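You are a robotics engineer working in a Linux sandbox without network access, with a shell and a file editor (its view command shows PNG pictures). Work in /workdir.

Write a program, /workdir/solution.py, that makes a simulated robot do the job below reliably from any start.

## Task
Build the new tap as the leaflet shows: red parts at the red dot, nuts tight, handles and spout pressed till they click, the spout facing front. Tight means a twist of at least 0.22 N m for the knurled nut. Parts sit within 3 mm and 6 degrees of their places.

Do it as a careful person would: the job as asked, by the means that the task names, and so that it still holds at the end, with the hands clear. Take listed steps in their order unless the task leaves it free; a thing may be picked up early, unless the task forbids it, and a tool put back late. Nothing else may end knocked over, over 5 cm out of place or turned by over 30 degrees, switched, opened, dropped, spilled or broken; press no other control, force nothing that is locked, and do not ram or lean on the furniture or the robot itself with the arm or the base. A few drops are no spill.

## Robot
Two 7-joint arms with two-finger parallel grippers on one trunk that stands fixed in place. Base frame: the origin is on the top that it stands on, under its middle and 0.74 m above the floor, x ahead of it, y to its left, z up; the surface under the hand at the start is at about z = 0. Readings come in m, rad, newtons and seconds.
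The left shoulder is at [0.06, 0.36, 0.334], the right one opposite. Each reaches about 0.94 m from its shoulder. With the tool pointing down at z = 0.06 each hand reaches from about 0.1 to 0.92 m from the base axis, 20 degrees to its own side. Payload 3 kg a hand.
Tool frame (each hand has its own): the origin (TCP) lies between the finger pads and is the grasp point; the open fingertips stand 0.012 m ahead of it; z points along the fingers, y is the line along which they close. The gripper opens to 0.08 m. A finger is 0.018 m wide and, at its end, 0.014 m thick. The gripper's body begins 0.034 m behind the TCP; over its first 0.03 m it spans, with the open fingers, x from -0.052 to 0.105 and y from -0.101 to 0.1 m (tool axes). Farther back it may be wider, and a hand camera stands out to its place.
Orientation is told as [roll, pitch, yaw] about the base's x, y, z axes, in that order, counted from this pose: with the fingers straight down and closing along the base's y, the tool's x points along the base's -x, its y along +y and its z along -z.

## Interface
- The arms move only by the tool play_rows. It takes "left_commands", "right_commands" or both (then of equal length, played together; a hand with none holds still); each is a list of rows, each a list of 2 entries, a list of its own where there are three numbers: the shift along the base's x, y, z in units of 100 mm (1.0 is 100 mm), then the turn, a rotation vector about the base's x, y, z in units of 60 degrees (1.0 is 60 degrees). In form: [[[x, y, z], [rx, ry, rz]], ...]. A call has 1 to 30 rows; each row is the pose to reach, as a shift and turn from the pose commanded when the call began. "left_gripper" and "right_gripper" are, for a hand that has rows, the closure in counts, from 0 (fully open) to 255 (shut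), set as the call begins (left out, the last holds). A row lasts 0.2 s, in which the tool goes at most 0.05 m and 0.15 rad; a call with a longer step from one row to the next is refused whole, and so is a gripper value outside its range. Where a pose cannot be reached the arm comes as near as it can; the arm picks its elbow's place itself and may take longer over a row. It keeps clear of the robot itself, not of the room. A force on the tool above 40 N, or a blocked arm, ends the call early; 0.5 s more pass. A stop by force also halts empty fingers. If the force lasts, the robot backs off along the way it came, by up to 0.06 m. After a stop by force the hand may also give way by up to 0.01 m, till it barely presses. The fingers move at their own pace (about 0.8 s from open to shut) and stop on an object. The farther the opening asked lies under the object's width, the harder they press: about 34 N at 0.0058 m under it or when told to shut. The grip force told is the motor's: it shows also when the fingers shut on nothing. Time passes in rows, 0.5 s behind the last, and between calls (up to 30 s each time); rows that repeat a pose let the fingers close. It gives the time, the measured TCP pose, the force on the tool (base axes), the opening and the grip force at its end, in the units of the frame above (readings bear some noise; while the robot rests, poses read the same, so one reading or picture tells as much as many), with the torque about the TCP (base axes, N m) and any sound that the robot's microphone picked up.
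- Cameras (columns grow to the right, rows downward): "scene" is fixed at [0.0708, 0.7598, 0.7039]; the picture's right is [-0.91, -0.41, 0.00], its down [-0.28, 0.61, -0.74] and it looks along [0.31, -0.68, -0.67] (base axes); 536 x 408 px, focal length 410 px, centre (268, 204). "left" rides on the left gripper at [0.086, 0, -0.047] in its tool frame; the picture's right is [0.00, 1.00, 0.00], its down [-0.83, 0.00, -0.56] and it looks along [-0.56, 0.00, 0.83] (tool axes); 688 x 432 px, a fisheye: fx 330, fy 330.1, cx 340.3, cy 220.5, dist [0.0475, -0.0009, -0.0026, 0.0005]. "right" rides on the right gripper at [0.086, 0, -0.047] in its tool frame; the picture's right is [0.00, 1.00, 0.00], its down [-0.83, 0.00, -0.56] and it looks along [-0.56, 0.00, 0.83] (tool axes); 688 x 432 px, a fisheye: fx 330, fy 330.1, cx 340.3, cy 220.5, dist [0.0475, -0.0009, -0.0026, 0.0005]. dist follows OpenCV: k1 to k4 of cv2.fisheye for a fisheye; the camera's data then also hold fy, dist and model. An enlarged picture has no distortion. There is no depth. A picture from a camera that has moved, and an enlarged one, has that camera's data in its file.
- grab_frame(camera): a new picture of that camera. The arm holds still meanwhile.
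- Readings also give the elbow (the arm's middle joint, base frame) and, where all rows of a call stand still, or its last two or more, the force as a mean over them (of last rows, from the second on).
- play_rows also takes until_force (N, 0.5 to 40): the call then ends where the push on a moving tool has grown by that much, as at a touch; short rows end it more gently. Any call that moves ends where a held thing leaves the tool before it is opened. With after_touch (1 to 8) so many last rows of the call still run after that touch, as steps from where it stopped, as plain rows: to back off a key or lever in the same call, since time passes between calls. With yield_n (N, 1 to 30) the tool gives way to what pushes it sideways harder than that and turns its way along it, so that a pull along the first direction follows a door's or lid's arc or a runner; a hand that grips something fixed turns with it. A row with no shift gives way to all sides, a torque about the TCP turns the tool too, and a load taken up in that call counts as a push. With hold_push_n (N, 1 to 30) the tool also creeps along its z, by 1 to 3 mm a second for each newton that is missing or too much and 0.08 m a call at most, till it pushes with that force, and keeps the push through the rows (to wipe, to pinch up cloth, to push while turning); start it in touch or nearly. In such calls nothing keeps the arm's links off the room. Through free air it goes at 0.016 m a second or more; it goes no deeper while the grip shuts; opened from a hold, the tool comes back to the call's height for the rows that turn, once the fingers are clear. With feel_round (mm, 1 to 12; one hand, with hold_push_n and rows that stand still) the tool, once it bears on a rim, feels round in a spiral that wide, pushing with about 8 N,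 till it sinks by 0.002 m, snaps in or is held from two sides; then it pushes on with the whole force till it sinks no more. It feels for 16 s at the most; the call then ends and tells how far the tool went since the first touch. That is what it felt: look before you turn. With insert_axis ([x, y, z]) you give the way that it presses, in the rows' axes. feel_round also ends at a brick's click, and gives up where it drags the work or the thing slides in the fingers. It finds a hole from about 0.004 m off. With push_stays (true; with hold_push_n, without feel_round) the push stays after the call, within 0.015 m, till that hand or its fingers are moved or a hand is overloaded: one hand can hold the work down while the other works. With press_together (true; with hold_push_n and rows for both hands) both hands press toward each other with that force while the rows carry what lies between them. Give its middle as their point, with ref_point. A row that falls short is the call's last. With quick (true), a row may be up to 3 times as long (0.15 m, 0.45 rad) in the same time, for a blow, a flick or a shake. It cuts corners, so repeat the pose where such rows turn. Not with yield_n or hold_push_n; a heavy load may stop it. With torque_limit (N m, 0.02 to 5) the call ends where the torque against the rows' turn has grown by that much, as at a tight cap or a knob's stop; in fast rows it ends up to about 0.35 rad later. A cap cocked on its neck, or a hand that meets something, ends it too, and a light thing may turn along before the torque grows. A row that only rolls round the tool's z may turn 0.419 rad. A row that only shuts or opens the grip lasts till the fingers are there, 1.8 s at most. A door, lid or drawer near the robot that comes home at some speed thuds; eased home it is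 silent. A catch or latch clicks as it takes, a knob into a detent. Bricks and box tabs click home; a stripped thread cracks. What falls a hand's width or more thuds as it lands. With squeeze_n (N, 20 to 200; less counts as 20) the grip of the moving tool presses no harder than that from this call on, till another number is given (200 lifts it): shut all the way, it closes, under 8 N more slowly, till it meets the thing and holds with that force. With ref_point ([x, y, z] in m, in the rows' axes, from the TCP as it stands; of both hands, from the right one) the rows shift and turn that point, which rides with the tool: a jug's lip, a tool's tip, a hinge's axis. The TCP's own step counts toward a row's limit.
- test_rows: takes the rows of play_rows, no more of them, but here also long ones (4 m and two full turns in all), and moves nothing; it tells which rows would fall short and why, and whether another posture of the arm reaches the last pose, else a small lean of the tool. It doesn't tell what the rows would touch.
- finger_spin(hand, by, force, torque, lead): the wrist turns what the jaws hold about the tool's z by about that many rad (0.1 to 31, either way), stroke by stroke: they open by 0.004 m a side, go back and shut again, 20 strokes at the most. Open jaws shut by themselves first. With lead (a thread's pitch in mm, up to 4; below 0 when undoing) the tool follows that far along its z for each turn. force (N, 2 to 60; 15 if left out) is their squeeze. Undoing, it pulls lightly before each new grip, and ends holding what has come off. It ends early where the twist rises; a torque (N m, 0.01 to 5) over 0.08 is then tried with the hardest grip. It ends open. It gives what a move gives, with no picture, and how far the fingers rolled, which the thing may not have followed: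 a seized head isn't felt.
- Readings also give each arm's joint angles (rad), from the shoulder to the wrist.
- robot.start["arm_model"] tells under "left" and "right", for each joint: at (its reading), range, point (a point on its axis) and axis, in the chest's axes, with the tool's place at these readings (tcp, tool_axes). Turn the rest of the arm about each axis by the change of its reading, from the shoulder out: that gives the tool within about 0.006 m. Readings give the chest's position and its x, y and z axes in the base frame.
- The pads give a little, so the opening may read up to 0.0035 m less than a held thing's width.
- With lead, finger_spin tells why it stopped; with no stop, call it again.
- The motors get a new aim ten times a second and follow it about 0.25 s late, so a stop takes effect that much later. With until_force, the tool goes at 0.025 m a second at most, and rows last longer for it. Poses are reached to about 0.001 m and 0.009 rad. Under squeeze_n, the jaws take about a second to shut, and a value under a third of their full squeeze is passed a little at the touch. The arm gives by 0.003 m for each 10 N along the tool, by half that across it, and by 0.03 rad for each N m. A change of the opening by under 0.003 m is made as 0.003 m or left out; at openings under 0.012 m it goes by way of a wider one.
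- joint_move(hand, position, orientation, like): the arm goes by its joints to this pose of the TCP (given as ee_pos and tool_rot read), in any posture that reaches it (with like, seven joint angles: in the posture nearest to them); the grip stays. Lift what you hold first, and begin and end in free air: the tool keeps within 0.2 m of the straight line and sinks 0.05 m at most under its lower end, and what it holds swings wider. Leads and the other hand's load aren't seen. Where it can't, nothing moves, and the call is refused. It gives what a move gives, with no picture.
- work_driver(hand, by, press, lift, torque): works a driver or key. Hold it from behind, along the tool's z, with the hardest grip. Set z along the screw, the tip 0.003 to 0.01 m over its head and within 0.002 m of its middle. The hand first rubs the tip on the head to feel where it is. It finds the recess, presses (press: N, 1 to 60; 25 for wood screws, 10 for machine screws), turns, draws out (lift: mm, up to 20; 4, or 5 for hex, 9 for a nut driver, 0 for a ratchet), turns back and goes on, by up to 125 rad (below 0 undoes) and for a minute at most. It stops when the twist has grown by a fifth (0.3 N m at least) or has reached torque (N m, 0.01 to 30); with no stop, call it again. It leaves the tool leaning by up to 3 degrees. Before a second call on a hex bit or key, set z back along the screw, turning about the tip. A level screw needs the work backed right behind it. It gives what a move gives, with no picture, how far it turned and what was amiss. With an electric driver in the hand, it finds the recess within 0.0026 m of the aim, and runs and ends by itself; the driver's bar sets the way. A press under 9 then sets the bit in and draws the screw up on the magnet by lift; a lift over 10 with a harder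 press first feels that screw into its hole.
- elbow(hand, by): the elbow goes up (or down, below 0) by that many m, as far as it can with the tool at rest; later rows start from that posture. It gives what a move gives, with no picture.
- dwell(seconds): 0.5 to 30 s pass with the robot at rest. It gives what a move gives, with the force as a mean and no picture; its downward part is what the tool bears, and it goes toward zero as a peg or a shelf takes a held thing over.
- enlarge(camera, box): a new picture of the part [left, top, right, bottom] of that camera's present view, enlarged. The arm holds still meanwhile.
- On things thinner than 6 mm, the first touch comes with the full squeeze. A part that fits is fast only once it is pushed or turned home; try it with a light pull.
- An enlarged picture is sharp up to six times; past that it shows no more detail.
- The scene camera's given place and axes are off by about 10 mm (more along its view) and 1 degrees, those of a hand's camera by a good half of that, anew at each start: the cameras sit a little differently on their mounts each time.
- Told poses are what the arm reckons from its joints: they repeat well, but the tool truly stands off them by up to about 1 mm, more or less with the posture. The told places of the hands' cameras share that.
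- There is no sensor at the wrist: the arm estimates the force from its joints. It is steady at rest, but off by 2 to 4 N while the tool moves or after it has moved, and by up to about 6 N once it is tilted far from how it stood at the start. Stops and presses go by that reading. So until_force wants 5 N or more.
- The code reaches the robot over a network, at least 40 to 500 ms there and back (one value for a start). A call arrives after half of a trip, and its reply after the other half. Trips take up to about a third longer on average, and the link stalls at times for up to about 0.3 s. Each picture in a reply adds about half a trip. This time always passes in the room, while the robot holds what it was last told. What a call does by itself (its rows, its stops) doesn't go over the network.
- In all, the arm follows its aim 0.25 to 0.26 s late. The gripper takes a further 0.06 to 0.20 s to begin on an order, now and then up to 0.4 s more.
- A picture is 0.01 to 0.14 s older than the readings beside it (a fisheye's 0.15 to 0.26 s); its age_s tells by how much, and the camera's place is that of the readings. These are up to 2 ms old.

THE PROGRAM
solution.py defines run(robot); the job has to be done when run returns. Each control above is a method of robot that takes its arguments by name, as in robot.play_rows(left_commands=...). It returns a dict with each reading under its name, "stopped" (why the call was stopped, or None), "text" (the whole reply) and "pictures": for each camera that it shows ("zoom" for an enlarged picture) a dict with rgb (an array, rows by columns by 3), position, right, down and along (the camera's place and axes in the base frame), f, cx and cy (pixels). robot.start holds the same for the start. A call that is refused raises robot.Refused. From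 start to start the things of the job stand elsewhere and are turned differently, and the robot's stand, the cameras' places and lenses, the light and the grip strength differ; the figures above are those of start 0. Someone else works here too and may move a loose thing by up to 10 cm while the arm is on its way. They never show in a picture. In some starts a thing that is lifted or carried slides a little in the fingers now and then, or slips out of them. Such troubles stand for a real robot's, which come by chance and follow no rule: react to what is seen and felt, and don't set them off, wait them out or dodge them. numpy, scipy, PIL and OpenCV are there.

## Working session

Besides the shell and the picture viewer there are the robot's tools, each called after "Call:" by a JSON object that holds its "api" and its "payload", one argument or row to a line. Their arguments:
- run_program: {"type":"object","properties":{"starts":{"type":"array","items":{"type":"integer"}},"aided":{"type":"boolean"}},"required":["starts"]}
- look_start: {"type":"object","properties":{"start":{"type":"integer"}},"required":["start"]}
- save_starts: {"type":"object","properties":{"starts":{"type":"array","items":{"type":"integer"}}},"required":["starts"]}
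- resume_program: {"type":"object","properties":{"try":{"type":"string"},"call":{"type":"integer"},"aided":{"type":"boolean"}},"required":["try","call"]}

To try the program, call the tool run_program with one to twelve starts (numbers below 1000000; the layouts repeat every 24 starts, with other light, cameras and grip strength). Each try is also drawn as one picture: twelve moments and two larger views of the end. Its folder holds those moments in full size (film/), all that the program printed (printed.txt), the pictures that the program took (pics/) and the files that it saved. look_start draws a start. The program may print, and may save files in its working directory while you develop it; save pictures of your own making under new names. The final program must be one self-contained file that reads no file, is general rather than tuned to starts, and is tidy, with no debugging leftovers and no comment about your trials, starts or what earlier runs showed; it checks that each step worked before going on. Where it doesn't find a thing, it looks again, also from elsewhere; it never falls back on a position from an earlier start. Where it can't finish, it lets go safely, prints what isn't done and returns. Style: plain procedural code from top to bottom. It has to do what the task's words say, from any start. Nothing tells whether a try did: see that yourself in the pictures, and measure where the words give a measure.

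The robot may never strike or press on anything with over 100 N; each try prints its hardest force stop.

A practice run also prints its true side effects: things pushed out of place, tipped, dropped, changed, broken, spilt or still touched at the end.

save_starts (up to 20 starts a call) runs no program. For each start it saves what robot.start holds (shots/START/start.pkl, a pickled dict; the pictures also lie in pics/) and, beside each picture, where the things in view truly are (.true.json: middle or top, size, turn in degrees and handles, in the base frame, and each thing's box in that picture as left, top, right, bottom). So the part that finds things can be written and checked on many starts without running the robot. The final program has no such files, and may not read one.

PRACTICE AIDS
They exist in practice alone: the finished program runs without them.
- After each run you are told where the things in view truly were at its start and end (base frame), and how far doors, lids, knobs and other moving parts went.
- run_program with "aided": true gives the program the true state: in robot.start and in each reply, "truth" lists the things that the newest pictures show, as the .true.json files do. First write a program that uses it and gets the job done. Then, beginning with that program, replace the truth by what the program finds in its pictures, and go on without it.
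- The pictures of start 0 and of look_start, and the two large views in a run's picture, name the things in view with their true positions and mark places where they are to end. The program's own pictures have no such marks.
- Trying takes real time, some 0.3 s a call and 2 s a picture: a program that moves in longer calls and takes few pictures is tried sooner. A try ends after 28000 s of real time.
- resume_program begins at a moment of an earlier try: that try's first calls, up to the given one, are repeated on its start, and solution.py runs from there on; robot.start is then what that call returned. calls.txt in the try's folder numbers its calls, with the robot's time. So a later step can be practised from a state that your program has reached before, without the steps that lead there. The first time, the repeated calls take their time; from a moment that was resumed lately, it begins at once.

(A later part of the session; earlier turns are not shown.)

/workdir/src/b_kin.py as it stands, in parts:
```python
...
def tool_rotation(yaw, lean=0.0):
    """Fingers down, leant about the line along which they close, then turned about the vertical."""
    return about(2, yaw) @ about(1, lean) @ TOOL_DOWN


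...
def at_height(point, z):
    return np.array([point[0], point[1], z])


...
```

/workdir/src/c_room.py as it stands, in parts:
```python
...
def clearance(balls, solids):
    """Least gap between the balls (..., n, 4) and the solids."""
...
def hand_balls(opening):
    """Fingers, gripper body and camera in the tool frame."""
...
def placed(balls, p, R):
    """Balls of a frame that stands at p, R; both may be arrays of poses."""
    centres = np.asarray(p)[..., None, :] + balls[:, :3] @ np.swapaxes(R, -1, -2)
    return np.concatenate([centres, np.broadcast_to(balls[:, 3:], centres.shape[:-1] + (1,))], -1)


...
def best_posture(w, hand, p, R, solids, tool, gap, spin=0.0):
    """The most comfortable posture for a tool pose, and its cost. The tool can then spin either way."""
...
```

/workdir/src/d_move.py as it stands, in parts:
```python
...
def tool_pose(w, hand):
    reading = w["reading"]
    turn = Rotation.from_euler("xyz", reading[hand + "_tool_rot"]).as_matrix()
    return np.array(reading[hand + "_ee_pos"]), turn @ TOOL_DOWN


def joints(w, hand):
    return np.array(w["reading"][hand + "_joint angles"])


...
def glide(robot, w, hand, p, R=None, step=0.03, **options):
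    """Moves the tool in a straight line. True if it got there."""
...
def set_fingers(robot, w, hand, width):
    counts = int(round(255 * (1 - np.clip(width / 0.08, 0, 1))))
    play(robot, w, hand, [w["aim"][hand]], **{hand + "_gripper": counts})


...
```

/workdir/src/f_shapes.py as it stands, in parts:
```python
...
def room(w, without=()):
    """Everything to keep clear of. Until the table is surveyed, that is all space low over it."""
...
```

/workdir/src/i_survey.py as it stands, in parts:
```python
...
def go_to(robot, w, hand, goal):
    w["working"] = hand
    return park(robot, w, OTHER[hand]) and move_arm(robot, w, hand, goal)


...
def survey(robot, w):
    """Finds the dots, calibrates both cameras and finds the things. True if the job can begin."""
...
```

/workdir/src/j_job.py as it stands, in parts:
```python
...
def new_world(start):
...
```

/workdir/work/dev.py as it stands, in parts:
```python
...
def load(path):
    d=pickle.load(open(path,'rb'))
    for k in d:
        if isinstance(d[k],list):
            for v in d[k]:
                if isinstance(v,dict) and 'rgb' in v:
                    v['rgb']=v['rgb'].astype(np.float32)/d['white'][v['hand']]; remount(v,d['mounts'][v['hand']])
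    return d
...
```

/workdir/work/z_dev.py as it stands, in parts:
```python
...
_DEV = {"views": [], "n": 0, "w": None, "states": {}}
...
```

Call:
{"api": "run_program", "payload": {
  "starts": [4,5,6,7,8,9,10,11],
  "aided": true
}}

```text
start 4: the program ran to its end; ended at 306 s after 190 calls; force stops 0; side effects: none; picture: runs/020_start4/film.png
truly, at the start (base frame, m): red valve middle [0.356, 0.13, 0.03], turned -107.0 degrees; chrome shroud middle [0.457, 0.107, 0.018], turned -54.0 degrees; blue valve middle [0.162, 0.177, 0.03], turned -159.0 degrees; chrome shroud middle [0.229, 0.316, 0.018], turned -62.0 degrees; lift rod middle [0.43, -0.208, 0.046], turned -56.0 degrees; knurled nut middle [0.379, 0.049, 0.008], turned -92.0 degrees; red tap handle middle [0.177, -0.222, 0.016], turned -91.0 degrees; knurled nut middle [0.367, 0.247, 0.008], turned -124.0 degrees; blue tap handle middle [0.189, -0.089, 0.016], turned -41.0 degrees; curved spout middle [0.501, -0.316, 0.083], turned 34.0 degrees; leaflet middle [0.634, -0.023, 0.133], turned -86.0 degrees; parts block middle [0.456, -0.249, 0.014], turned -56.0 degrees
truly, at the end (base frame, m): red valve middle [0.311, 0.029, 0.094], turned -131.0 degrees; chrome shroud middle [0.457, 0.107, 0.018], turned -54.0 degrees; blue valve middle [0.321, -0.073, 0.094], turned -159.0 degrees; chrome shroud middle [0.229, 0.316, 0.018], turned -62.0 degrees; lift rod middle [0.43, -0.208, 0.046], turned -56.0 degrees; knurled nut middle [0.379, 0.049, 0.008], turned -92.0 degrees; red tap handle middle [0.177, -0.222, 0.016], turned -91.0 degrees; knurled nut middle [0.311, 0.029, 0.086], turned -122.0 degrees; blue tap handle middle [0.189, -0.089, 0.016], turned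 -41.0 degrees; curved spout middle [0.501, -0.316, 0.083], turned 34.0 degrees; leaflet middle [0.634, -0.023, 0.133], turned -86.0 degrees; parts block middle [0.456, -0.249, 0.014], turned -56.0 degrees
quit

start 5: the program ran to its end; ended at 130 s after 77 calls; force stops 0; side effects: none; picture: runs/020_start5/film.png
truly, at the start (base frame, m): red valve middle [0.45, 0.428, 0.03], turned -85.0 degrees; chrome shroud middle [0.154, 0.125, 0.018], turned 51.0 degrees; blue valve middle [0.245, 0.256, 0.03], turned 141.0 degrees; chrome shroud middle [0.373, 0.439, 0.018], turned 146.0 degrees; lift rod middle [0.414, -0.052, 0.046], turned -97.0 degrees; knurled nut middle [0.221, 0.345, 0.008], turned -130.0 degrees; red tap handle middle [0.091, -0.121, 0.016], turned -120.0 degrees; knurled nut middle [0.259, 0.534, 0.008], turned 113.0 degrees; blue tap handle middle [0.149, 0.013, 0.016], turned -72.0 degrees; curved spout middle [0.398, -0.18, 0.083], turned -7.0 degrees; leaflet middle [0.602, 0.054, 0.133], turned -99.0 degrees; parts block middle [0.407, -0.1, 0.014], turned -97.0 degrees
truly, at the end (base frame, m): red valve middle [0.45, 0.428, 0.03], turned -85.0 degrees; chrome shroud middle [0.154, 0.125, 0.018], turned 51.0 degrees; blue valve middle [0.245, 0.256, 0.03], turned 141.0 degrees; chrome shroud middle [0.373, 0.439, 0.018], turned 146.0 degrees; lift rod middle [0.414, -0.052, 0.046], turned -97.0 degrees; knurled nut middle [0.221, 0.345, 0.008], turned -130.0 degrees; red tap handle middle [0.091, -0.121, 0.016], turned -120.0 degrees; knurled nut middle [0.259, 0.534, 0.008], turned 113.0 degrees; blue tap handle middle [0.149, 0.013, 0.016], turned -72.0 degrees; curved spout middle [0.398, -0.18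, 0.083], turned -7.0 degrees
Not done: valve red, valve blue, nut red, nut blue, shroud red, shroud blue, handle red, handle blue, rod rod, spout spout

start 6: the program ran to its end; ended at 911 s after 471 calls; force stops 0; side effects: none; picture: runs/020_start6/film.png
truly, at the start (base frame, m): red valve middle [0.351, -0.071, 0.03], turned 146.0 degrees; chrome shroud middle [0.218, 0.123, 0.018], turned 74.0 degrees; blue valve middle [0.145, 0.072, 0.03], turned 78.0 degrees; chrome shroud middle [0.326, 0.164, 0.018], turned -43.0 degrees; lift rod middle [0.423, -0.403, 0.046], turned -93.0 degrees; knurled nut middle [0.347, -0.007, 0.008], turned -116.0 degrees; red tap handle middle [0.24, -0.53, 0.016], turned -61.0 degrees; knurled nut middle [0.441, 0.051, 0.008], turned 131.0 degrees; blue tap handle middle [0.239, -0.436, 0.016], turned -126.0 degrees; curved spout middle [0.415, -0.532, 0.083], turned -3.0 degrees; parts block middle [0.419, -0.452, 0.014], turned -93.0 degrees; leaflet middle [0.575, -0.301, 0.133], turned -89.0 degrees
truly, at the end (base frame, m): red valve middle [0.282, -0.136, 0.094], turned 146.0 degrees; chrome shroud middle [0.284, -0.238, 0.082], turned 60.0 degrees; chrome shroud middle [0.282, -0.137, 0.082], turned -118.0 degrees; lift rod middle [0.305, -0.188, 0.104], turned 61.0 degrees; knurled nut middle [0.283, -0.136, 0.085], turned -103.0 degrees; red tap handle middle [0.282, -0.136, 0.124], turned -104.0 degrees; knurled nut middle [0.285, -0.238, 0.086], turned 44.0 degrees; blue tap handle middle [0.284, -0.238, 0.124], turned -156.0 degrees; curved spout middle [0.331, 0.0, 0.012], turned -24.0 degrees; leaflet middle [0.575, -0.301, 0.133], turned -89.0 degrees
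quit

start 7: the program ran to its end; ended at 852 s after 427 calls; force stops 0; side effects: none; picture: runs/020_start7/film.png
truly, at the start (base frame, m): red valve middle [0.405, 0.234, 0.03], turned -79.0 degrees; chrome shroud middle [0.434, -0.07, 0.018], turned -60.0 degrees; blue valve middle [0.18, 0.086, 0.03], turned 92.0 degrees; lift rod middle [0.397, -0.191, 0.046], turned -104.0 degrees; knurled nut middle [0.334, 0.233, 0.008], turned 39.0 degrees; red tap handle middle [0.212, -0.226, 0.016], turned -131.0 degrees; knurled nut middle [0.294, 0.386, 0.008], turned -116.0 degrees; blue tap handle middle [0.216, 0.003, 0.016], turned 48.0 degrees; curved spout middle [0.365, -0.316, 0.083], turned -14.0 degrees; leaflet middle [0.628, 0.061, 0.133], turned -98.0 degrees; parts block middle [0.384, -0.238, 0.014], turned -104.0 degrees
truly, at the end (base frame, m): red valve middle [0.313, 0.09, 0.094], turned -159.0 degrees; chrome shroud middle [0.313, 0.09, 0.082], turned -20.0 degrees; chrome shroud middle [0.304, -0.011, 0.082], turned 60.0 degrees; lift rod middle [0.329, 0.036, 0.104], turned 114.0 degrees; knurled nut middle [0.304, -0.011, 0.086], turned -88.0 degrees; red tap handle middle [0.313, 0.09, 0.124], turned 179.0 degrees; blue tap handle middle [0.304, -0.012, 0.124], turned 28.0 degrees; curved spout middle [0.178, 0.073, 0.012], turned 58.0 degrees
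quit

start 8: the program ran to its end; ended at 845 s after 463 calls; force stops 0; side effects: none; picture: runs/020_start8/film.png
truly, at the start (base frame, m): red valve middle [0.465, 0.397, 0.03], turned 143.0 degrees; chrome shroud middle [0.373, 0.283, 0.018], turned -14.0 degrees; blue valve middle [0.257, 0.321, 0.03], turned 121.0 degrees; chrome shroud middle [0.435, 0.133, 0.018], turned -84.0 degrees; lift rod middle [0.436, -0.068, 0.046], turned -96.0 degrees; knurled nut middle [0.388, 0.216, 0.008], turned 99.0 degrees; red tap handle middle [0.185, -0.235, 0.016], turned -95.0 degrees; knurled nut middle [0.271, 0.24, 0.008], turned -110.0 degrees; curved spout middle [0.421, -0.197, 0.083], turned -6.0 degrees; leaflet middle [0.612, 0.038, 0.133], turned -92.0 degrees; parts block middle [0.43, -0.116, 0.014], turned -96.0 degrees
truly, at the end (base frame, m): red valve middle [0.311, 0.089, 0.094], turned 137.0 degrees; chrome shroud middle [0.301, -0.013, 0.082], turned -80.0 degrees; chrome shroud middle [0.311, 0.088, 0.082], turned 164.0 degrees; lift rod middle [0.324, 0.035, 0.104], turned 24.0 degrees; knurled nut middle [0.311, 0.089, 0.085], turned 59.0 degrees; red tap handle middle [0.311, 0.089, 0.124], turned -131.0 degrees; blue tap handle middle [0.301, -0.012, 0.124], turned -68.0 degrees; curved spout middle [0.116, 0.079, 0.012], turned -34.0 degrees
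Not done: spout spout

start 9: the program ran to its end; ended at 785 s after 424 calls; force stops 0; side effects: none; picture: runs/020_start9/film.png
truly, at the start (base frame, m): red valve middle [0.399, 0.174, 0.03], turned -1.0 degrees; chrome shroud middle [0.092, 0.125, 0.018], turned -54.0 degrees; blue valve middle [0.399, 0.018, 0.03], turned -150.0 degrees; chrome shroud middle [0.377, 0.38, 0.018], turned 110.0 degrees; lift rod middle [0.439, -0.157, 0.046], turned -96.0 degrees; knurled nut middle [0.412, 0.09, 0.008], turned -96.0 degrees; red tap handle middle [0.268, -0.292, 0.016], turned 42.0 degrees; knurled nut middle [0.286, 0.303, 0.008], turned -117.0 degrees; blue tap handle middle [0.188, -0.206, 0.016], turned -109.0 degrees; curved spout middle [0.423, -0.285, 0.083], turned -6.0 degrees; leaflet middle [0.594, 0.019, 0.133], turned -86.0 degrees; parts block middle [0.432, -0.205, 0.014], turned -96.0 degrees
truly, at the end (base frame, m): red valve middle [0.314, 0.045, 0.094], turned -11.0 degrees; chrome shroud middle [0.324, -0.057, 0.082], turned 11.0 degrees; blue valve middle [0.323, -0.056, 0.094], turned 155.0 degrees; chrome shroud middle [0.314, 0.044, 0.082], turned -2.0 degrees; lift rod middle [0.338, -0.003, 0.104], turned 36.0 degrees; knurled nut middle [0.314, 0.045, 0.086], turned -79.0 degrees; red tap handle middle [0.314, 0.045, 0.124], turned 17.0 degrees; knurled nut middle [0.323, -0.057, 0.086], turned -98.0 degrees; blue tap handle middle [0.323, -0.056, 0.124], turned -149.0 degrees; curved spout middle [0.179, 0.064, 0.012], turned 57.0 degrees; leaflet middle [0.594, 0.019, 0.133], turned -86.0 degrees
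quit

start 10: the program ran to its end; ended at 660 s after 373 calls; force stops 0; side effects: none; picture: runs/020_start10/film.png
truly, at the start (base frame, m): red valve middle [0.239, 0.217, 0.03], turned -87.0 degrees; chrome shroud middle [0.543, 0.235, 0.018], turned 168.0 degrees; blue valve middle [0.149, -0.071, 0.03], turned 93.0 degrees; chrome shroud middle [0.124, 0.185, 0.018], turned -1.0 degrees; lift rod middle [0.341, -0.266, 0.046], turned -87.0 degrees; knurled nut middle [0.173, 0.038, 0.008], turned 39.0 degrees; red tap handle middle [0.197, -0.272, 0.016], turned -77.0 degrees; knurled nut middle [0.283, 0.155, 0.008], turned -20.0 degrees; blue tap handle middle [0.153, -0.171, 0.016], turned -61.0 degrees; curved spout middle [0.347, -0.395, 0.083], turned 4.0 degrees; leaflet middle [0.492, -0.072, 0.133], turned -87.0 degrees; parts block middle [0.342, -0.315, 0.014], turned -86.0 degrees
truly, at the end (base frame, m): red valve middle [0.279, -0.012, 0.094], turned -96.0 degrees; chrome shroud middle [0.279, -0.012, 0.082], turned 143.0 degrees; blue valve middle [0.29, -0.114, 0.094], turned 115.0 degrees; chrome shroud middle [0.29, -0.113, 0.082], turned -31.0 degrees; lift rod middle [0.341, -0.266, 0.046], turned -87.0 degrees; red tap handle middle [0.197, -0.272, 0.016], turned -77.0 degrees; knurled nut middle [0.279, -0.012, 0.085], turned -15.0 degrees; blue tap handle middle [0.153, -0.171, 0.016], turned -61.0 degrees; curved spout middle [0.347, -0.395, 0.083], turned 4.0 degrees
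Not done: handle red, handle blue, rod rod, spout spout

start 11: the program ran to its end; ended at 219 s after 139 calls; force stops 0; side effects: none; picture: runs/020_start11/film.png
truly, at the start (base frame, m): red valve middle [0.452, 0.432, 0.03], turned 75.0 degrees; chrome shroud middle [0.175, 0.02, 0.018], turned -82.0 degrees; blue valve middle [0.404, 0.105, 0.03], turned -35.0 degrees; chrome shroud middle [0.41, 0.318, 0.018], turned 11.0 degrees; lift rod middle [0.378, -0.145, 0.046], turned -85.0 degrees; knurled nut middle [0.318, 0.214, 0.008], turned -64.0 degrees; red tap handle middle [0.257, -0.241, 0.016], turned -105.0 degrees; knurled nut middle [0.317, 0.343, 0.008], turned 105.0 degrees; blue tap handle middle [0.165, -0.073, 0.016], turned -15.0 degrees; curved spout middle [0.389, -0.274, 0.083], turned 5.0 degrees; leaflet middle [0.583, 0.08, 0.133], turned -83.0 degrees
truly, at the end (base frame, m): red valve middle [0.272, 0.097, 0.094], turned 35.0 degrees; chrome shroud middle [0.175, 0.02, 0.018], turned -82.0 degrees; blue valve middle [0.362, 0.132, 0.014], turned -20.0 degrees; chrome shroud middle [0.41, 0.318, 0.018], turned 11.0 degrees; lift rod middle [0.378, -0.145, 0.046], turned -85.0 degrees; knurled nut middle [0.318, 0.214, 0.008], turned -64.0 degrees; red tap handle middle [0.257, -0.241, 0.016], turned -105.0 degrees; knurled nut middle [0.317, 0.343, 0.008], turned 105.0 degrees; blue tap handle middle [0.165, -0.073, 0.016], turned -15.0 degrees; curved spout middle [0.389, -0.274, 0.083], turned 5.0 degrees
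quit
```

```bash
cd /workdir && cat > work/show.py <<'EOF'
import sys,re,glob
# prints only the unusual lines of the logs
def odd(l):
    t=l.split()[1]
    nums=[abs(float(x)) for m in re.findall(r'err\[([^\]]*)\]',l) for x in m.split()]
    big=bool(nums) and max(nums)>1.7 or 'notruth' in l
    if t in('wide','stroke','sweep'): return False
    if t=='calibrated': return float(l.split()[-1])>0.5
    if t=='survey': return 'MISSING' in l
    if t=='PLAN': return l.split()[4]=='None'
    if t=='lowered': return big or abs(float(l.split()[2]))>2
    if t=='pressed': return 'snap' not in l or big
    if t=='close': return big or float(l.split()[2])<0.25
    if t in('gripped','lifted','over','aligned','FITTED','touched','set','block','drawn','inhand'): return big
    return True
for d in sorted(glob.glob('/workdir/runs/%s*'%sys.argv[1])):
    print('==',d.split('/')[-1]); plan=''; n=0
    for l in open(d+'/log.txt'):
        l=re.sub(r' +',' ',l.rstrip())
        if l.split()[1]=='PLAN': plan=' '.join(l.split()[2:4])
        if odd(l):
            n+=1
            if n<=int((sys.argv+[9])[2]): print('[%s]'%plan,l[:int((sys.argv+[0,170])[3] if len(sys.argv)>3 else 170)])
EOF
python3 work/show.py 020 8; grep -h "sweep" runs/020*/log.txt | tr -s ' '; grep -h stroke runs/020_start{6,7}/log.txt
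```

```text
== 020_start10
[shroud blue] 563 lowered 9.4 hand:err[-0.6 -0.6 -0.4] tilt3/0.2 F[-0.3, -1.1, -2.1]
[shroud blue] 567 felt -0.6 hand:err[-0. -0.4 0.6] F[-0.1, -0.8, -2.6] the right tool went since the first touch: [-0.0007, -0.0003, -0.0098] head pan, tilt: [-0.126, 1.11] stopped in 
[handle red] 597 !! left [0.467 0.138 0.741] left hand out of reach, approached as far as the arm can: row 1 (row 1: the arm is stretched; short by 0.007 m and 0.0 rad) head pan, tilt
[handle red] 638 !! left [ 0.197 -0.272 0.07 ] left hand out of reach, approached as far as the arm can: row 2 (row 2: the arm would meet the robot's body; short by 0.004 m and 0.0 ra
[handle red] 638 descent failed left hand out of reach, approached as far as the arm can: row 2 (row 2: the arm would meet the robot's body; short by 0.004 m and 0.0 rad) head pan, ti
[handle red] 648 !! left [ 0.197 -0.272 0.07 ] left hand out of reach, approached as far as the arm can: row 2 (row 2: the arm would meet the robot's body; short by 0.004 m and 0.0 ra
[handle red] 648 descent failed left hand out of reach, approached as far as the arm can: row 2 (row 2: the arm would meet the robot's body; short by 0.004 m and 0.0 rad) head pan, ti
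== 020_start11
[valve red] 122 lowered 19.4 hand:err[ 0.1 -0.2 0.6] F[1.6, 0.8, 0.3]
[valve red] 127 felt -0.2 hand:err[-0.1 -0.5 0.2] F[0.7, 0.5, 0.4] the left tool went since the first touch: [0.0009, 0.0009, -0.0002] head pan, tilt: [0.026, 1.066] stopped in row 5
[valve blue] 142 !! left [0.404 0.105 0.115] head pan, tilt: [0.026, 1.066] stopped in row 3 (left hand): the held thing left the tool; the commanded pose is now the measured one
[valve blue] 142 lifted 0.0 hand:err[-47.1 29.8 -93.3] tilt101/0.0
[valve blue] 142 LOST err[-47.1 29.8 -93.3] tilt101/0.0
[valve blue] 144 search
[valve blue] 165 search
[valve blue] 192 search
== 020_start4
[nut red] 145 lowered 3.9 hand:err[-0. -0.7 -0.9] F[0.9, 0.3, 0.5]
[nut red] 150 felt 0.6 hand:err[-0.5 -0.6 -0.6] tilt1/0.6 F[-0.9, 2.0, 1.0] the right tool went since the first touch: [-0.0002, -0.0006, 0.0001] stopped in row 5 (right hand): it 
[nut blue] 300 PLAN nut blue None
[nut blue] 300 search
[nut blue] 303 PLAN nut blue None
[nut blue] 303 search
[nut blue] 304 PLAN nut blue None
[nut blue] 304 search
== 020_start5
[valve red] 103 !! right [0.259 0.16 0.673] right hand out of reach, approached as far as the arm can: row 2 (row 2: the arm is stretched; short by 0.017 m and 0.0 rad)
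[valve red] 104 !! right [0.258 0.159 0.673] right hand out of reach, approached as far as the arm can: row 1 (row 1: the arm is stretched; short by 0.019 m and 0.0 rad)
[valve red] 106 !! right [0.258 0.159 0.673] right hand out of reach, approached as far as the arm can: row 1 (row 1: the arm is stretched; short by 0.019 m and 0.0 rad)
[valve red] 107 !! right [0.258 0.158 0.675] right hand out of reach, approached as far as the arm can: row 1 (row 1: the arm is stretched; short by 0.019 m and 0.0 rad)
[valve red] 108 !! right [0.258 0.157 0.675] right hand out of reach, approached as far as the arm can: row 1 (row 1: the arm is stretched; short by 0.019 m and 0.0 rad)
[valve red] 110 !! right [0.257 0.157 0.676] right hand out of reach, approached as far as the arm can: row 1 (row 1: the arm is stretched; short by 0.019 m and 0.0 rad)
[valve red] 111 !! right [0.257 0.157 0.676] right hand out of reach, approached as far as the arm can: row 1 (row 1: the arm is stretched; short by 0.019 m and 0.0 rad)
[valve red] 112 !! right [0.257 0.156 0.676] right hand out of reach, approached as far as the arm can: row 1 (row 1: the arm is stretched; short by 0.019 m and 0.0 rad)
== 020_start6
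[] 85 calibrated right 18 [ 240.6 -136.9 242.6 -239. ] 0.54
[valve red] 118 lowered -0.1 hand:err[ 1.8 -0.2 0.1] F[0.0, 0.9, -0.3]
[valve blue] 174 lowered 19.8 hand:err[ 0.3 -0.9 0.2] tilt1/0.6 F[1.8, -3.0, 0.2]
[valve blue] 190 felt -0.8 hand:err[ 0. -0.2 1.8] tilt1/0.5 F[-1.0, 0.6, 0.3] the left tool went since the first touch: [0.001, 0.0002, -0.0011] stopped in row 5 (left hand): it sank 
[valve blue] 191 lowered -0.8 hand:err[-0. -0.9 1.8] tilt1/0.6 F[-0.6, 0.7, 0.2]
[shroud red] 534 close 0.08 err[1.9 0.3 0. ] #19
[shroud red] 551 aligned [-0. 0.3 0.2] hand:err[ 0.2 -1.9 -0.2]
[shroud red] 559 search
== 020_start7
[shroud red] 528 lowered 9.1 hand:err[ 0. 0.8 -0.1] tilt1/0.1 F[0.5, -2.3, 1.7]
[shroud red] 535 felt -1.2 hand:err[0.4 0.4 1.2] F[0.2, -1.5, 0.8] the right tool went since the first touch: [0.0006, -0.0009, -0.0008] stopped in row 5 (right hand): it sank and bea
[shroud blue] 546 close 0.3 err[218.1 -20.8 64. ] #21
[handle red] 624 pressed 18 0.8 hand:err[-0.8 0.7 -0.3] tilt0/0.5 F[-2.6, 3.9, 6.6] the left tool went since the first touch: [-0.0004, -0.0003, 0.0] stopped in row 5 (left hand): it 
[handle blue] 663 pressed 18 1.0 hand:err[-0.9 0.3 -0.5] F[-3.3, 1.4, 2.8] the left tool went since the first touch: [0.0007, 0.0, 0.0] stopped in row 5 (left hand): it sank and bears 
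[rod rod] 692 over [ 0.6 -0.7 0. ] hand:err[-2.1 0.4 0.4] tilt2/0.2 #34
[rod rod] 696 aligned [-0.4 0.1 -0.5] hand:err[-2.4 0.4 0.5] tilt3/0.2
[rod rod] 700 lowered -0.1 hand:err[-1.9 0.8 0.1] tilt2/0.5 F[-2.4, -0.3, -0.6]
== 020_start8
[valve blue] 136 !! right [ 0.351 -0.36 0.817] right hand out of reach, approached as far as the arm can: row 2 (row 2: the arm is stretched; short by 0.013 m and 0.0 rad)
[valve blue] 141 !! right [0.585 0.018 0.58 ] right hand out of reach, approached as far as the arm can: row 1 (row 1: the arm is stretched; short by 0.016 m and 0.0 rad)
[valve blue] 142 !! right [0.583 0.018 0.582] right hand out of reach, approached as far as the arm can: row 1 (row 1: the arm is stretched; short by 0.018 m and 0.0 rad)
[valve blue] 143 !! right [0.582 0.017 0.583] right hand out of reach, approached as far as the arm can: row 1 (row 1: the arm is stretched; short by 0.019 m and 0.0 rad)
[valve blue] 145 !! right [0.582 0.017 0.584] right hand out of reach, approached as far as the arm can: row 1 (row 1: the arm is stretched; short by 0.019 m and 0.0 rad)
[valve blue] 146 !! right [0.581 0.017 0.585] right hand out of reach, approached as far as the arm can: row 1 (row 1: the arm is stretched; short by 0.019 m and 0.0 rad)
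[valve blue] 147 !! right [0.581 0.016 0.585] right hand out of reach, approached as far as the arm can: row 1 (row 1: the arm is stretched; short by 0.019 m and 0.0 rad)
[nut red] 190 aligned [ 0.5 0.3 -0.1] hand:err[-1.8 -0.3 -0.4]
== 020_start9
[shroud red] 479 gripped 0.0439 27.7 off [ 0.1 -0.3 -0.1] hand:err[ 1.8 0.8 -0. ]
[shroud red] 480 lifted 0.0439 hand:err[ 2.1 0.7 -0.1]
[shroud red] 485 over [-0.2 0.8 0. ] hand:err[ 0.8 -2.1 -0.2] #19
[shroud red] 486 aligned [-0.1 -0.2 -0.1] hand:err[ 0.7 -1.8 0.1]
[shroud red] 492 lowered 8.6 hand:err[ 0.7 -2. 0.4] tilt2/0.1 F[0.2, 0.2, 0.2]
[shroud red] 500 felt -1.9 hand:err[ 0.4 -1.8 1.9] F[-0.1, 1.9, 0.2] the left tool went since the first touch: [0.0, -0.0001, -0.0015] stopped in row 5 (left hand): it sank and bears 
[shroud red] 501 lowered -1.9 hand:err[ 0.4 -1.8 1.9] F[-0.3, 1.0, 0.2]
[handle red] 578 close 0.35 err[ 0.8 -2. 0.5] #25
329 sweep [ 0.4 0.17 0.18 0.12 0.15 -0.02 0.13 -0.11 -0.13 0.28 0.29 0.4 0.41 0.24 0.24 0.23 0.23 0.08 0.03 0.03] (-15.0, [0.078, 0.093])
298 sweep [0.42 0.58 0.49 0.54 0.84 0.68 0.75 0.72 0.57 0.44 0.31 0.22 0.22 0.2 0.09 0.06 0.37 0.57 0.52 0.63] (-122.0, [0.078, 0.093])
365 sweep [ 0.36 0.36 0.56 0.42 0.26 0.27 0.33 0.15 0.3 -0.13 0.02 -0.01 -0.01 0.19 0.41 0.4 0.45 0.46 0.4 0.16] (-103.0, [0.078, 0.093])
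329 sweep [ 0.52 0.43 0.35 0.33 0.19 0.23 0.17 0.19 0.24 0.19 0.08 -0.06 0.33 0.51 0.46 0.38 0.36 0.38 0.29 0.25] (-153.0, [0.078, 0.093])
347 sweep [0.55 0.21 0.46 0.36 0.42 0.38 0.16 0.23 0.19 0.13 0.11 0.37 0.47 0.55 0.34 0.34 0.34 0.45 0.28 0.37] (59.0, [0.078, 0.093])
308 sweep [ 0.37 0.38 0.21 0.2 0.24 0.17 0.15 0.15 -0.01 -0.12 0.18 0.32 0.48 0.49 0.37 0.36 0.29 0.31 0.09 0.16] (-79.0, [0.078, 0.093])
334 stroke 11 0.02 -0.09 0.0344 (-44.0, [0.078, 0.093])
342 stroke 12 -0.09 -0.07 0.0351 (-99.0, [0.078, 0.093])
348 stroke 13 0.58 -0.25 0.0344 (-101.0, [0.078, 0.093])
517 stroke 12 0.47 0.05 0.0344 (44.0, [0.078, 0.093])
523 stroke 13 0.43 0.08 0.0347 (44.0, [0.078, 0.093])
528 stroke 14 0.79 0.01 0.0353 (44.0, [0.078, 0.093])
301 stroke 12 0.72 -0.05 0.0354 (-148.0, [0.078, 0.093])
305 stroke 13 0.84 0.08 0.0345 (-152.0, [0.078, 0.093])
310 stroke 14 0.82 0.02 0.0345 (-152.0, [0.078, 0.093])
429 stroke 6 -0.03 0.04 0.0345 (98.0, [0.08, 0.095])
438 stroke 7 -0.86 0.01 0.0351 (0.0, [0.08, 0.095])
448 stroke 8 -0.86 0.08 0.0345 (-98.0, [0.079, 0.094])
488 stroke 12 -0.13 -0.1 0.0345 (-88.0, [0.078, 0.093])
494 stroke 13 0.86 -0.01 0.0347 (-88.0, [0.078, 0.093])
499 stroke 14 0.82 0.0 0.0348 (-88.0, [0.078, 0.093])
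```

```bash
cd /workdir && for s in 6 7 8 9; do echo == $s; sed -n '/PLAN spout/,$p' runs/020_start$s/log.txt | grep -v wide | tr -s ' ' | sed 's/head pan, tilt: \[[^]]*\]//; s/; the commanded pose is now the measured one//' | cut -c1-250 | sed -n 3,13p; done
```

```text
== 6
796 close 0.4 err[0.8 0.4 0.5] tilt4/4.0 yaw-93.0/-94.2 #42
802 gripped 0.0176 31.0 off [0.4 0. 0.3] hand:err[0.4 0.4 0.5] tilt4/4.0 yaw-93.0/-94.2
806 drawn 0.63 err[ 0.4 -0.8 0. ] yaw-93.0/-92.9 hand:err[ 0.8 -0.3 0.6] yaw-94.0/-94.4 #43
807 lifted 0.0176 hand:err[ 0.6 -0.1 0.6] yaw-94.0/-94.4
817 over [0. 0. 0.] hand:err[ 0.4 -1.3 0. ] yaw-179.0/-179.4 #44
820 aligned [-0. 0.1 -0.4] hand:err[ 0.1 -1.2 0.8] yaw-179.0/-179.5
824 touched 0.3 hand:err[ 0.1 -0.3 0.1] yaw-179.0/-179.4 F[-0.7, -1.2, -1.1]
841 pressed 18 -1.6 hand:err[-0.6 -0.9 1. ] tilt1/0.3 yaw-179.0/-179.6 F[-0.1, -3.8, 7.5] the right tool went since the first touch: [-0.0008, 0.0013, -0.0002]
858 pressed 28 -2.0 hand:err[-0.1 -2.7 1.5] tilt1/0.5 yaw-176.0/-178.6 F[-0.7, 1.2, 8.3] the right tool went since the first touch: [0.0002, -0.0012, -0.0004]
875 pressed 28 -2.2 hand:err[ 0.1 -2.1 1.1] tilt1/0.6 yaw-178.0/-180.0 F[0.6, -0.4, 5.8] the right tool went since the first touch: [-0.0013, -0.0003, -0.0003]
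890 set down err[-109.6 -0.2 -67.5] tilt91/0.0 yaw-114.0/0.0
== 7
707 close 0.35 err[0.1 0.6 0.5] tilt4/4.0 yaw-105.0/-106.4 #37
714 gripped 0.0177 29.8 off [-0.4 -0.2 -0.2] hand:err[0.3 0.6 0.5] tilt4/4.0 yaw-105.0/-106.4
717 drawn 0.66 err[-0.8 0.4 0. ] yaw-105.0/-104.5 hand:err[-0.2 0.5 0.3] yaw-105.0/-106.4 #38
719 lifted 0.0179 hand:err[0.1 0.5 0.3] yaw-105.0/-106.4
722 over [0. 0. 0.] hand:err[-1. 0.1 -0.3] yaw-184.0/175.4 #39
726 aligned [-0.2 -0.2 -0.1] hand:err[-0.7 0.6 0.7] yaw-184.0/175.4
730 touched 0.2 hand:err[-1.3 0.6 0.4] yaw-184.0/175.4 F[-2.2, 1.1, -2.0]
747 pressed 18 -1.4 hand:err[-1.2 0.6 0.2] tilt1/0.6 yaw-185.0/174.2 F[3.0, 2.8, 3.0] the left tool went since the first touch: [-0.0016, -0.0007, -0.0003]
764 pressed 28 -1.8 hand:err[0.4 1.4 0.7] tilt2/0.6 yaw-186.0/174.2 F[0.3, 1.2, 3.4] the left tool went since the first touch: [-0.0015, -0.0007, -0.0005]
781 pressed 28 -2.2 hand:err[0.2 1.9 0.4] tilt1/0.4 yaw-186.0/175.4 F[-3.5, 2.4, 6.6] the left tool went since the first touch: [0.001, 0.0004, -0.0006]
795 set down err[-22. 72.6 -67.5] tilt92/0.0 yaw-32.0/0.0
== 8
678 close 0.38 err[-0.4 0.2 0.5] tilt4/4.0 yaw-96.0/-95.5 #38
685 gripped 0.0178 24.9 off [-0.2 -0.2 -0.4] hand:err[-0.2 0.1 0.5] tilt4/4.0 yaw-96.0/-95.5
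688 drawn 0.66 err[-0.4 -0.4 0. ] yaw-96.0/-96.1 hand:err[-0.2 0.3 -0.1] yaw-96.0/-95.5 #39
690 lifted 0.0179 hand:err[-0.3 0.1 -0.2] yaw-96.0/-95.5
696 over [0. 0. 0.] hand:err[ 0.6 -0.4 0.1] yaw-185.0/174.7 #40
699 aligned [-0.1 -0. -0.5] hand:err[0.2 0.3 0.1] yaw-185.0/174.6
703 touched 0.3 hand:err[-0.1 0.1 0.3] yaw-185.0/174.6 F[0.0, -0.9, 0.2]
720 pressed 18 -1.8 hand:err[-0.2 -0.3 1.4] yaw-186.0/173.5 F[0.3, 1.2, 7.2] the left tool went since the first touch: [-0.0013, -0.0008, -0.0005]
737 pressed 28 -2.2 hand:err[-0. 0.5 1. ] tilt1/0.5 yaw-187.0/173.4 F[0.9, 1.8, 6.8] the left tool went since the first touch: [-0.0013, -0.0009, -0.0006]
754 pressed 28 -2.8 hand:err[1.3 1.5 1.5] tilt2/0.6 yaw-187.0/173.6 F[-0.2, 1.6, 7.3] the left tool went since the first touch: [-0.0011, -0.0009, -0.0006]
766 set down err[-84.2 49.2 -67.5] tilt92/0.0 yaw-124.0/0.0
== 9
667 close 0.36 err[ 1. -0.3 0.5] tilt4/4.0 yaw-96.0/-98.3 #37
672 gripped 0.0179 28.1 off [0.2 0.1 0.3] hand:err[ 0.8 -0.2 0.5] tilt4/4.0 yaw-97.0/-98.3
676 drawn 0.41 err[-0. -2. 0.] yaw-97.0/-97.1 hand:err[1.2 0.5 1. ] yaw-98.0/-98.3 #38
678 lifted 0.0179 hand:err[ 1.5 0.3 -0.1] yaw-98.0/-98.3
682 over [0. 0. 0.] hand:err[ 1.1 -1.2 0.3] tilt1/0.3 yaw-174.0/-174.8 #39
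686 aligned [-0.3 0.2 0.1] hand:err[ 1.6 -1.5 0.3] tilt1/0.2 yaw-174.0/-174.8
688 touched 19.2 hand:err[ 0.8 -1.7 0.2] yaw-174.0/-174.8 F[-0.4, -0.5, 0.0]
706 pressed 18 -1.7 hand:err[ 0.7 -0.6 1.5] yaw-175.0/-175.1 F[-0.3, 2.6, 7.1] the left tool went since the first touch: [-0.0005, -0.001, -0.0004]
723 pressed 28 -2.2 hand:err[1.1 0.8 0.9] tilt1/0.4 yaw-177.0/-175.8 F[2.2, 2.9, 5.6] the left tool went since the first touch: [-0.0013, -0.0011, -0.0006]
740 pressed 28 -2.7 hand:err[1.8 1.6 1. ] tilt1/0.3 yaw-177.0/-174.1 F[-0.5, 0.4, 7.7] the left tool went since the first touch: [0.0009, 0.0006, -0.0006]
752 set down err[-21.1 64.5 -67.5] tilt92/0.0 yaw-33.0/0.0
```

```bash
cd /workdir && sed -n '/PLAN handle/,$p' runs/020_start10/log.txt | tr -s ' ' | sed 's/head pan, tilt: \[[^]]*\]//; s/; the commanded pose is now the measured one//' | cut -c1-170 | head -24; python3 - <<'EOF'
import pickle
for s in range(24):
    d=pickle.load(open('/workdir/shots/%d/start.pkl'%s,'rb'))
    print(s,list(d['pictures']),[k for k in d if 'head' in k],d['chest position'],d['arm_model']['left']['point'][0],end=' | ') if s in (0,5,10,11,12) else print(s,len(d['pictures']),any('head' in k for k in d),end=' | ')
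EOF
python3 -c "
import cv2
a=cv2.imread('/workdir/runs/020_start10/film.png'); cv2.imwrite('/workdir/work/o.png',a[400:])"
```

```text
571 PLAN handle red ('left', np.float64(0.9), None, array([ 1.3, 0.6, 0.1, 1.8, -0.1, 0.7, -0.2]))
585 PLAN handle red ('left', np.float64(0.3), None, array([ 1.3, 0.6, 0.1, 1.8, -0.1, 0.7, -0.9]))
590 PLAN handle red ('left', np.float64(0.4), None, array([ 1.3, 0.6, 0.1, 1.8, -0.1, 0.7, -1.5]))
595 PLAN handle red ('left', np.float64(0.5), None, array([ 1.4, 0.6, -0. , 1.8, 0. , 0.7, 1.4]))
597 !! left [0.467 0.138 0.741] left hand out of reach, approached as far as the arm can: row 1 (row 1: the arm is stretched; short by 0.007 m and 0.0 rad) 
602 PLAN handle red ('left', np.float64(0.9), None, array([ 1.2, 0.6, 0.2, 1.8, -0.2, 0.7, -3.2]))
613 PLAN handle red ('left', np.float64(0.4), None, array([ 1.3, 0.6, 0. , 1.8, -0. , 0.7, -2. ]))
618 PLAN handle red ('left', np.float64(1.0), True, array([ 1.4, 0.6, -0. , 2.1, -0.1, 0.1, -3. ]))
626 PLAN handle red ('left', np.float64(1.4), True, array([1.1, 0.6, 0.2, 1.8, 0.4, 0.8, 1.2]))
636 close 0.41 err[ 0.5 -0.3 0.5] #24
638 !! left [ 0.197 -0.272 0.07 ] left hand out of reach, approached as far as the arm can: row 2 (row 2: the arm would meet the robot's body; short by 0.004 m and 0.0 ra
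638 descent failed left hand out of reach, approached as far as the arm can: row 2 (row 2: the arm would meet the robot's body; short by 0.004 m and 0.0 rad) 
639 PLAN handle red ('left', np.float64(0.9), True, array([1. , 0.6, 0.4, 2. , 0.4, 0.4, 1.7]))
646 close 0.42 err[ 0.5 -0.1 0.5] #25
648 !! left [ 0.197 -0.272 0.07 ] left hand out of reach, approached as far as the arm can: row 2 (row 2: the arm would meet the robot's body; short by 0.004 m and 0.0 ra
648 descent failed left hand out of reach, approached as far as the arm can: row 2 (row 2: the arm would meet the robot's body; short by 0.004 m and 0.0 rad) 
649 PLAN handle red ('left', np.float64(1.0), True, array([1.1, 0.8, 0.2, 1.5, 0.2, 1.1, 0.7]))
0 ['scene', 'right', 'left'] [] [0.0002, -0.0001, 0.3341] [0.06, 0.36, 0.0] | 1 3 False | 2 3 False | 3 3 False | 4 3 False | 5 ['scene', 'right', 'left'] [] [0.0, -0.0002, 0.334] [0.06, 0.36, 0.0] | 6 3 False | 7 3 False | 8 3 False | 9 3 False | 10 ['scene', 'right', 'left'] ['head pan, tilt'] [-0.0, -0.0, 0.3342] [0.06, 0.36, 0.0] | 11 ['scene', 'right', 'left'] ['head pan, tilt'] [-0.0, 0.0001, 0.3339] [0.06, 0.36, 0.0] | 12 ['scene', 'right', 'left'] [] [0.0, -0.0001, 0.334] [0.06, 0.36, 0.0] | 13 3 False | 14 3 False | 15 3 False | 16 3 False | 17 3 False | 18 3 False | 19 3 False | 20 3 False | 21 3 False | 22 3 False | 23 3 False | 
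```

View /workdir/work/o.png

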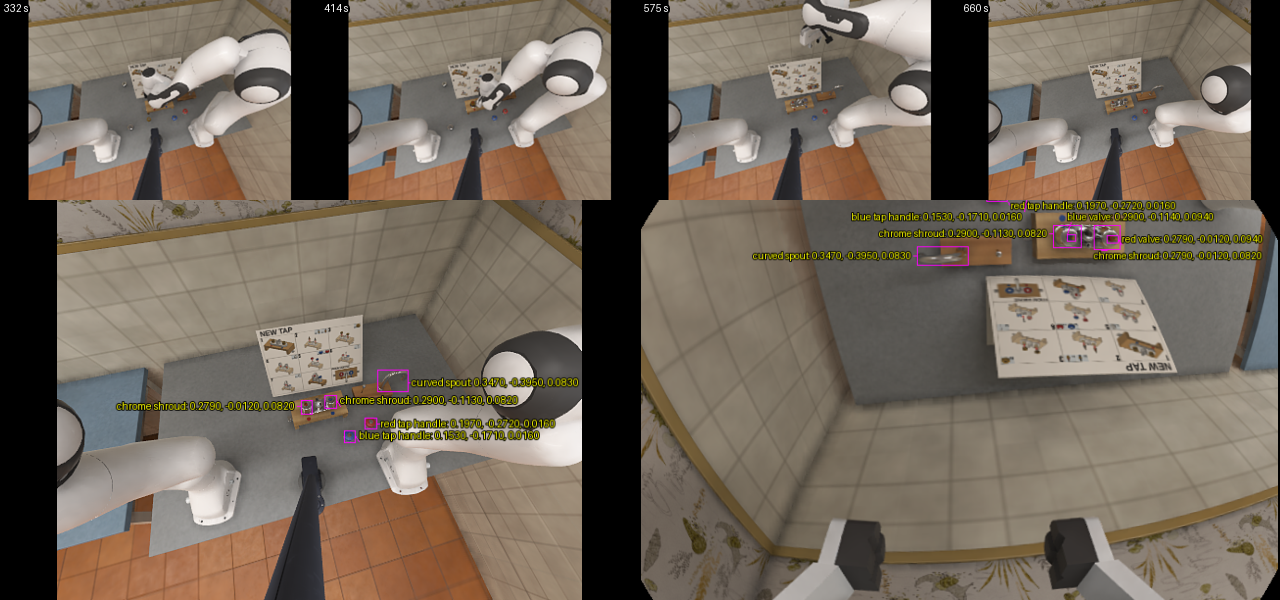

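```bash
cd /workdir && cat > work/x_probe.py <<'EOF'

def run(robot):
    _DEV["log"] = open("log.txt", "w")
    w = new_world(robot.start)
    survey(robot, w)
    out = []
    rng = np.random.default_rng(0)
    for hand in ("left",):
        for name, c, r, angs in (("other", (0.06, -0.36), 0.26, (-0.3, 1.4)), ("own", (0.06, 0.36), 0.28, (-1.5, 0.5)), ("mast", (0.0, 0.0), 0.24, (-1.2, 1.2))):
            n = 0
            for k in range(200):
                a = rng.uniform(*angs); z = rng.choice([0.03, 0.075, 0.14]); R = tool_rotation(rng.uniform(0, 6.28), rng.choice([0, 0, 0.4, -0.3]))
                d = np.array([np.cos(a), np.sin(a), 0]); p = at_height(c, z) + r * d
                q, cost = best_posture(w, hand, p, R, room(w), hand_balls(0.05), 0.005)
                if q is None or cost > 2 or clearance(placed(hand_balls(0.05), np.linspace(p, p - 0.17 * d, 12), R), room(w)).min() < 0.002:
                    continue
                if not go_to(robot, w, hand, q):
                    out.append((name, hand, q, joints(w, OTHER[hand]), "refused")); continue
                set_fingers(robot, w, hand, 0.05)
                glide(robot, w, hand, p - 0.17 * d, step=0.015)
                out.append((name, hand, joints(w, hand), joints(w, OTHER[hand]), w["reading"]["text"], tool_pose(w, hand)))
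                glide(robot, w, hand, p, R)
                n += 1
                if n >= 26: break
    _pk.dump(out, open("probe.pkl", "wb"))
EOF
cat src/[a-y]_*.py work/z_dev.py work/x_probe.py > solution.py
```

```text
(no output)
```

Call:
{"api": "run_program", "payload": {
  "starts": [0],
  "aided": true
}}

```text
start 0: the program ran to its end; ended at 1192 s after 537 calls; force stops 1, the hardest at 54 N; side effects: none; picture: runs/021_start0/film.png
truly, at the start (base frame, m): red valve middle [0.208, 0.14, 0.03], turned 165.0 degrees; chrome shroud middle [0.395, 0.25, 0.018], turned -153.0 degrees; blue valve middle [0.237, 0.192, 0.03], turned -108.0 degrees; chrome shroud middle [0.209, 0.422, 0.018], turned -114.0 degrees; lift rod middle [0.382, -0.057, 0.046], turned -110.0 degrees; knurled nut middle [0.37, 0.353, 0.008], turned -95.0 degrees; red tap handle middle [0.252, -0.16, 0.016], turned -104.0 degrees; knurled nut middle [0.381, 0.422, 0.008], turned 7.0 degrees; blue tap handle middle [0.156, -0.009, 0.016], turned -76.0 degrees; curved spout middle [0.336, -0.178, 0.083], turned -20.0 degrees; leaflet middle [0.598, 0.098, 0.133], turned -88.0 degrees; parts block middle [0.364, -0.102, 0.014], turned -110.0 degrees
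truly, at the end (base frame, m): red valve middle [0.208, 0.14, 0.03], turned 165.0 degrees; chrome shroud middle [0.395, 0.25, 0.018], turned -153.0 degrees; blue valve middle [0.237, 0.192, 0.03], turned -108.0 degrees; chrome shroud middle [0.209, 0.422, 0.018], turned -114.0 degrees; lift rod middle [0.382, -0.057, 0.046], turned -110.0 degrees; knurled nut middle [0.37, 0.353, 0.008], turned -95.0 degrees; red tap handle middle [0.239, -0.153, 0.016], turned -107.0 degrees; knurled nut middle [0.381, 0.422, 0.008], turned 7.0 degrees; blue tap handle middle [0.156, -0.009, 0.016], turned -76.0 degrees; curved spout middle [0.336, -0.178, 0.083], turned -20.0 degrees; parts block middle [0.364, -0.102, 0.014], turned -110.0 degrees; leaflet middle [0.598, 0.098, 0.133], turned -88.0 degrees
```

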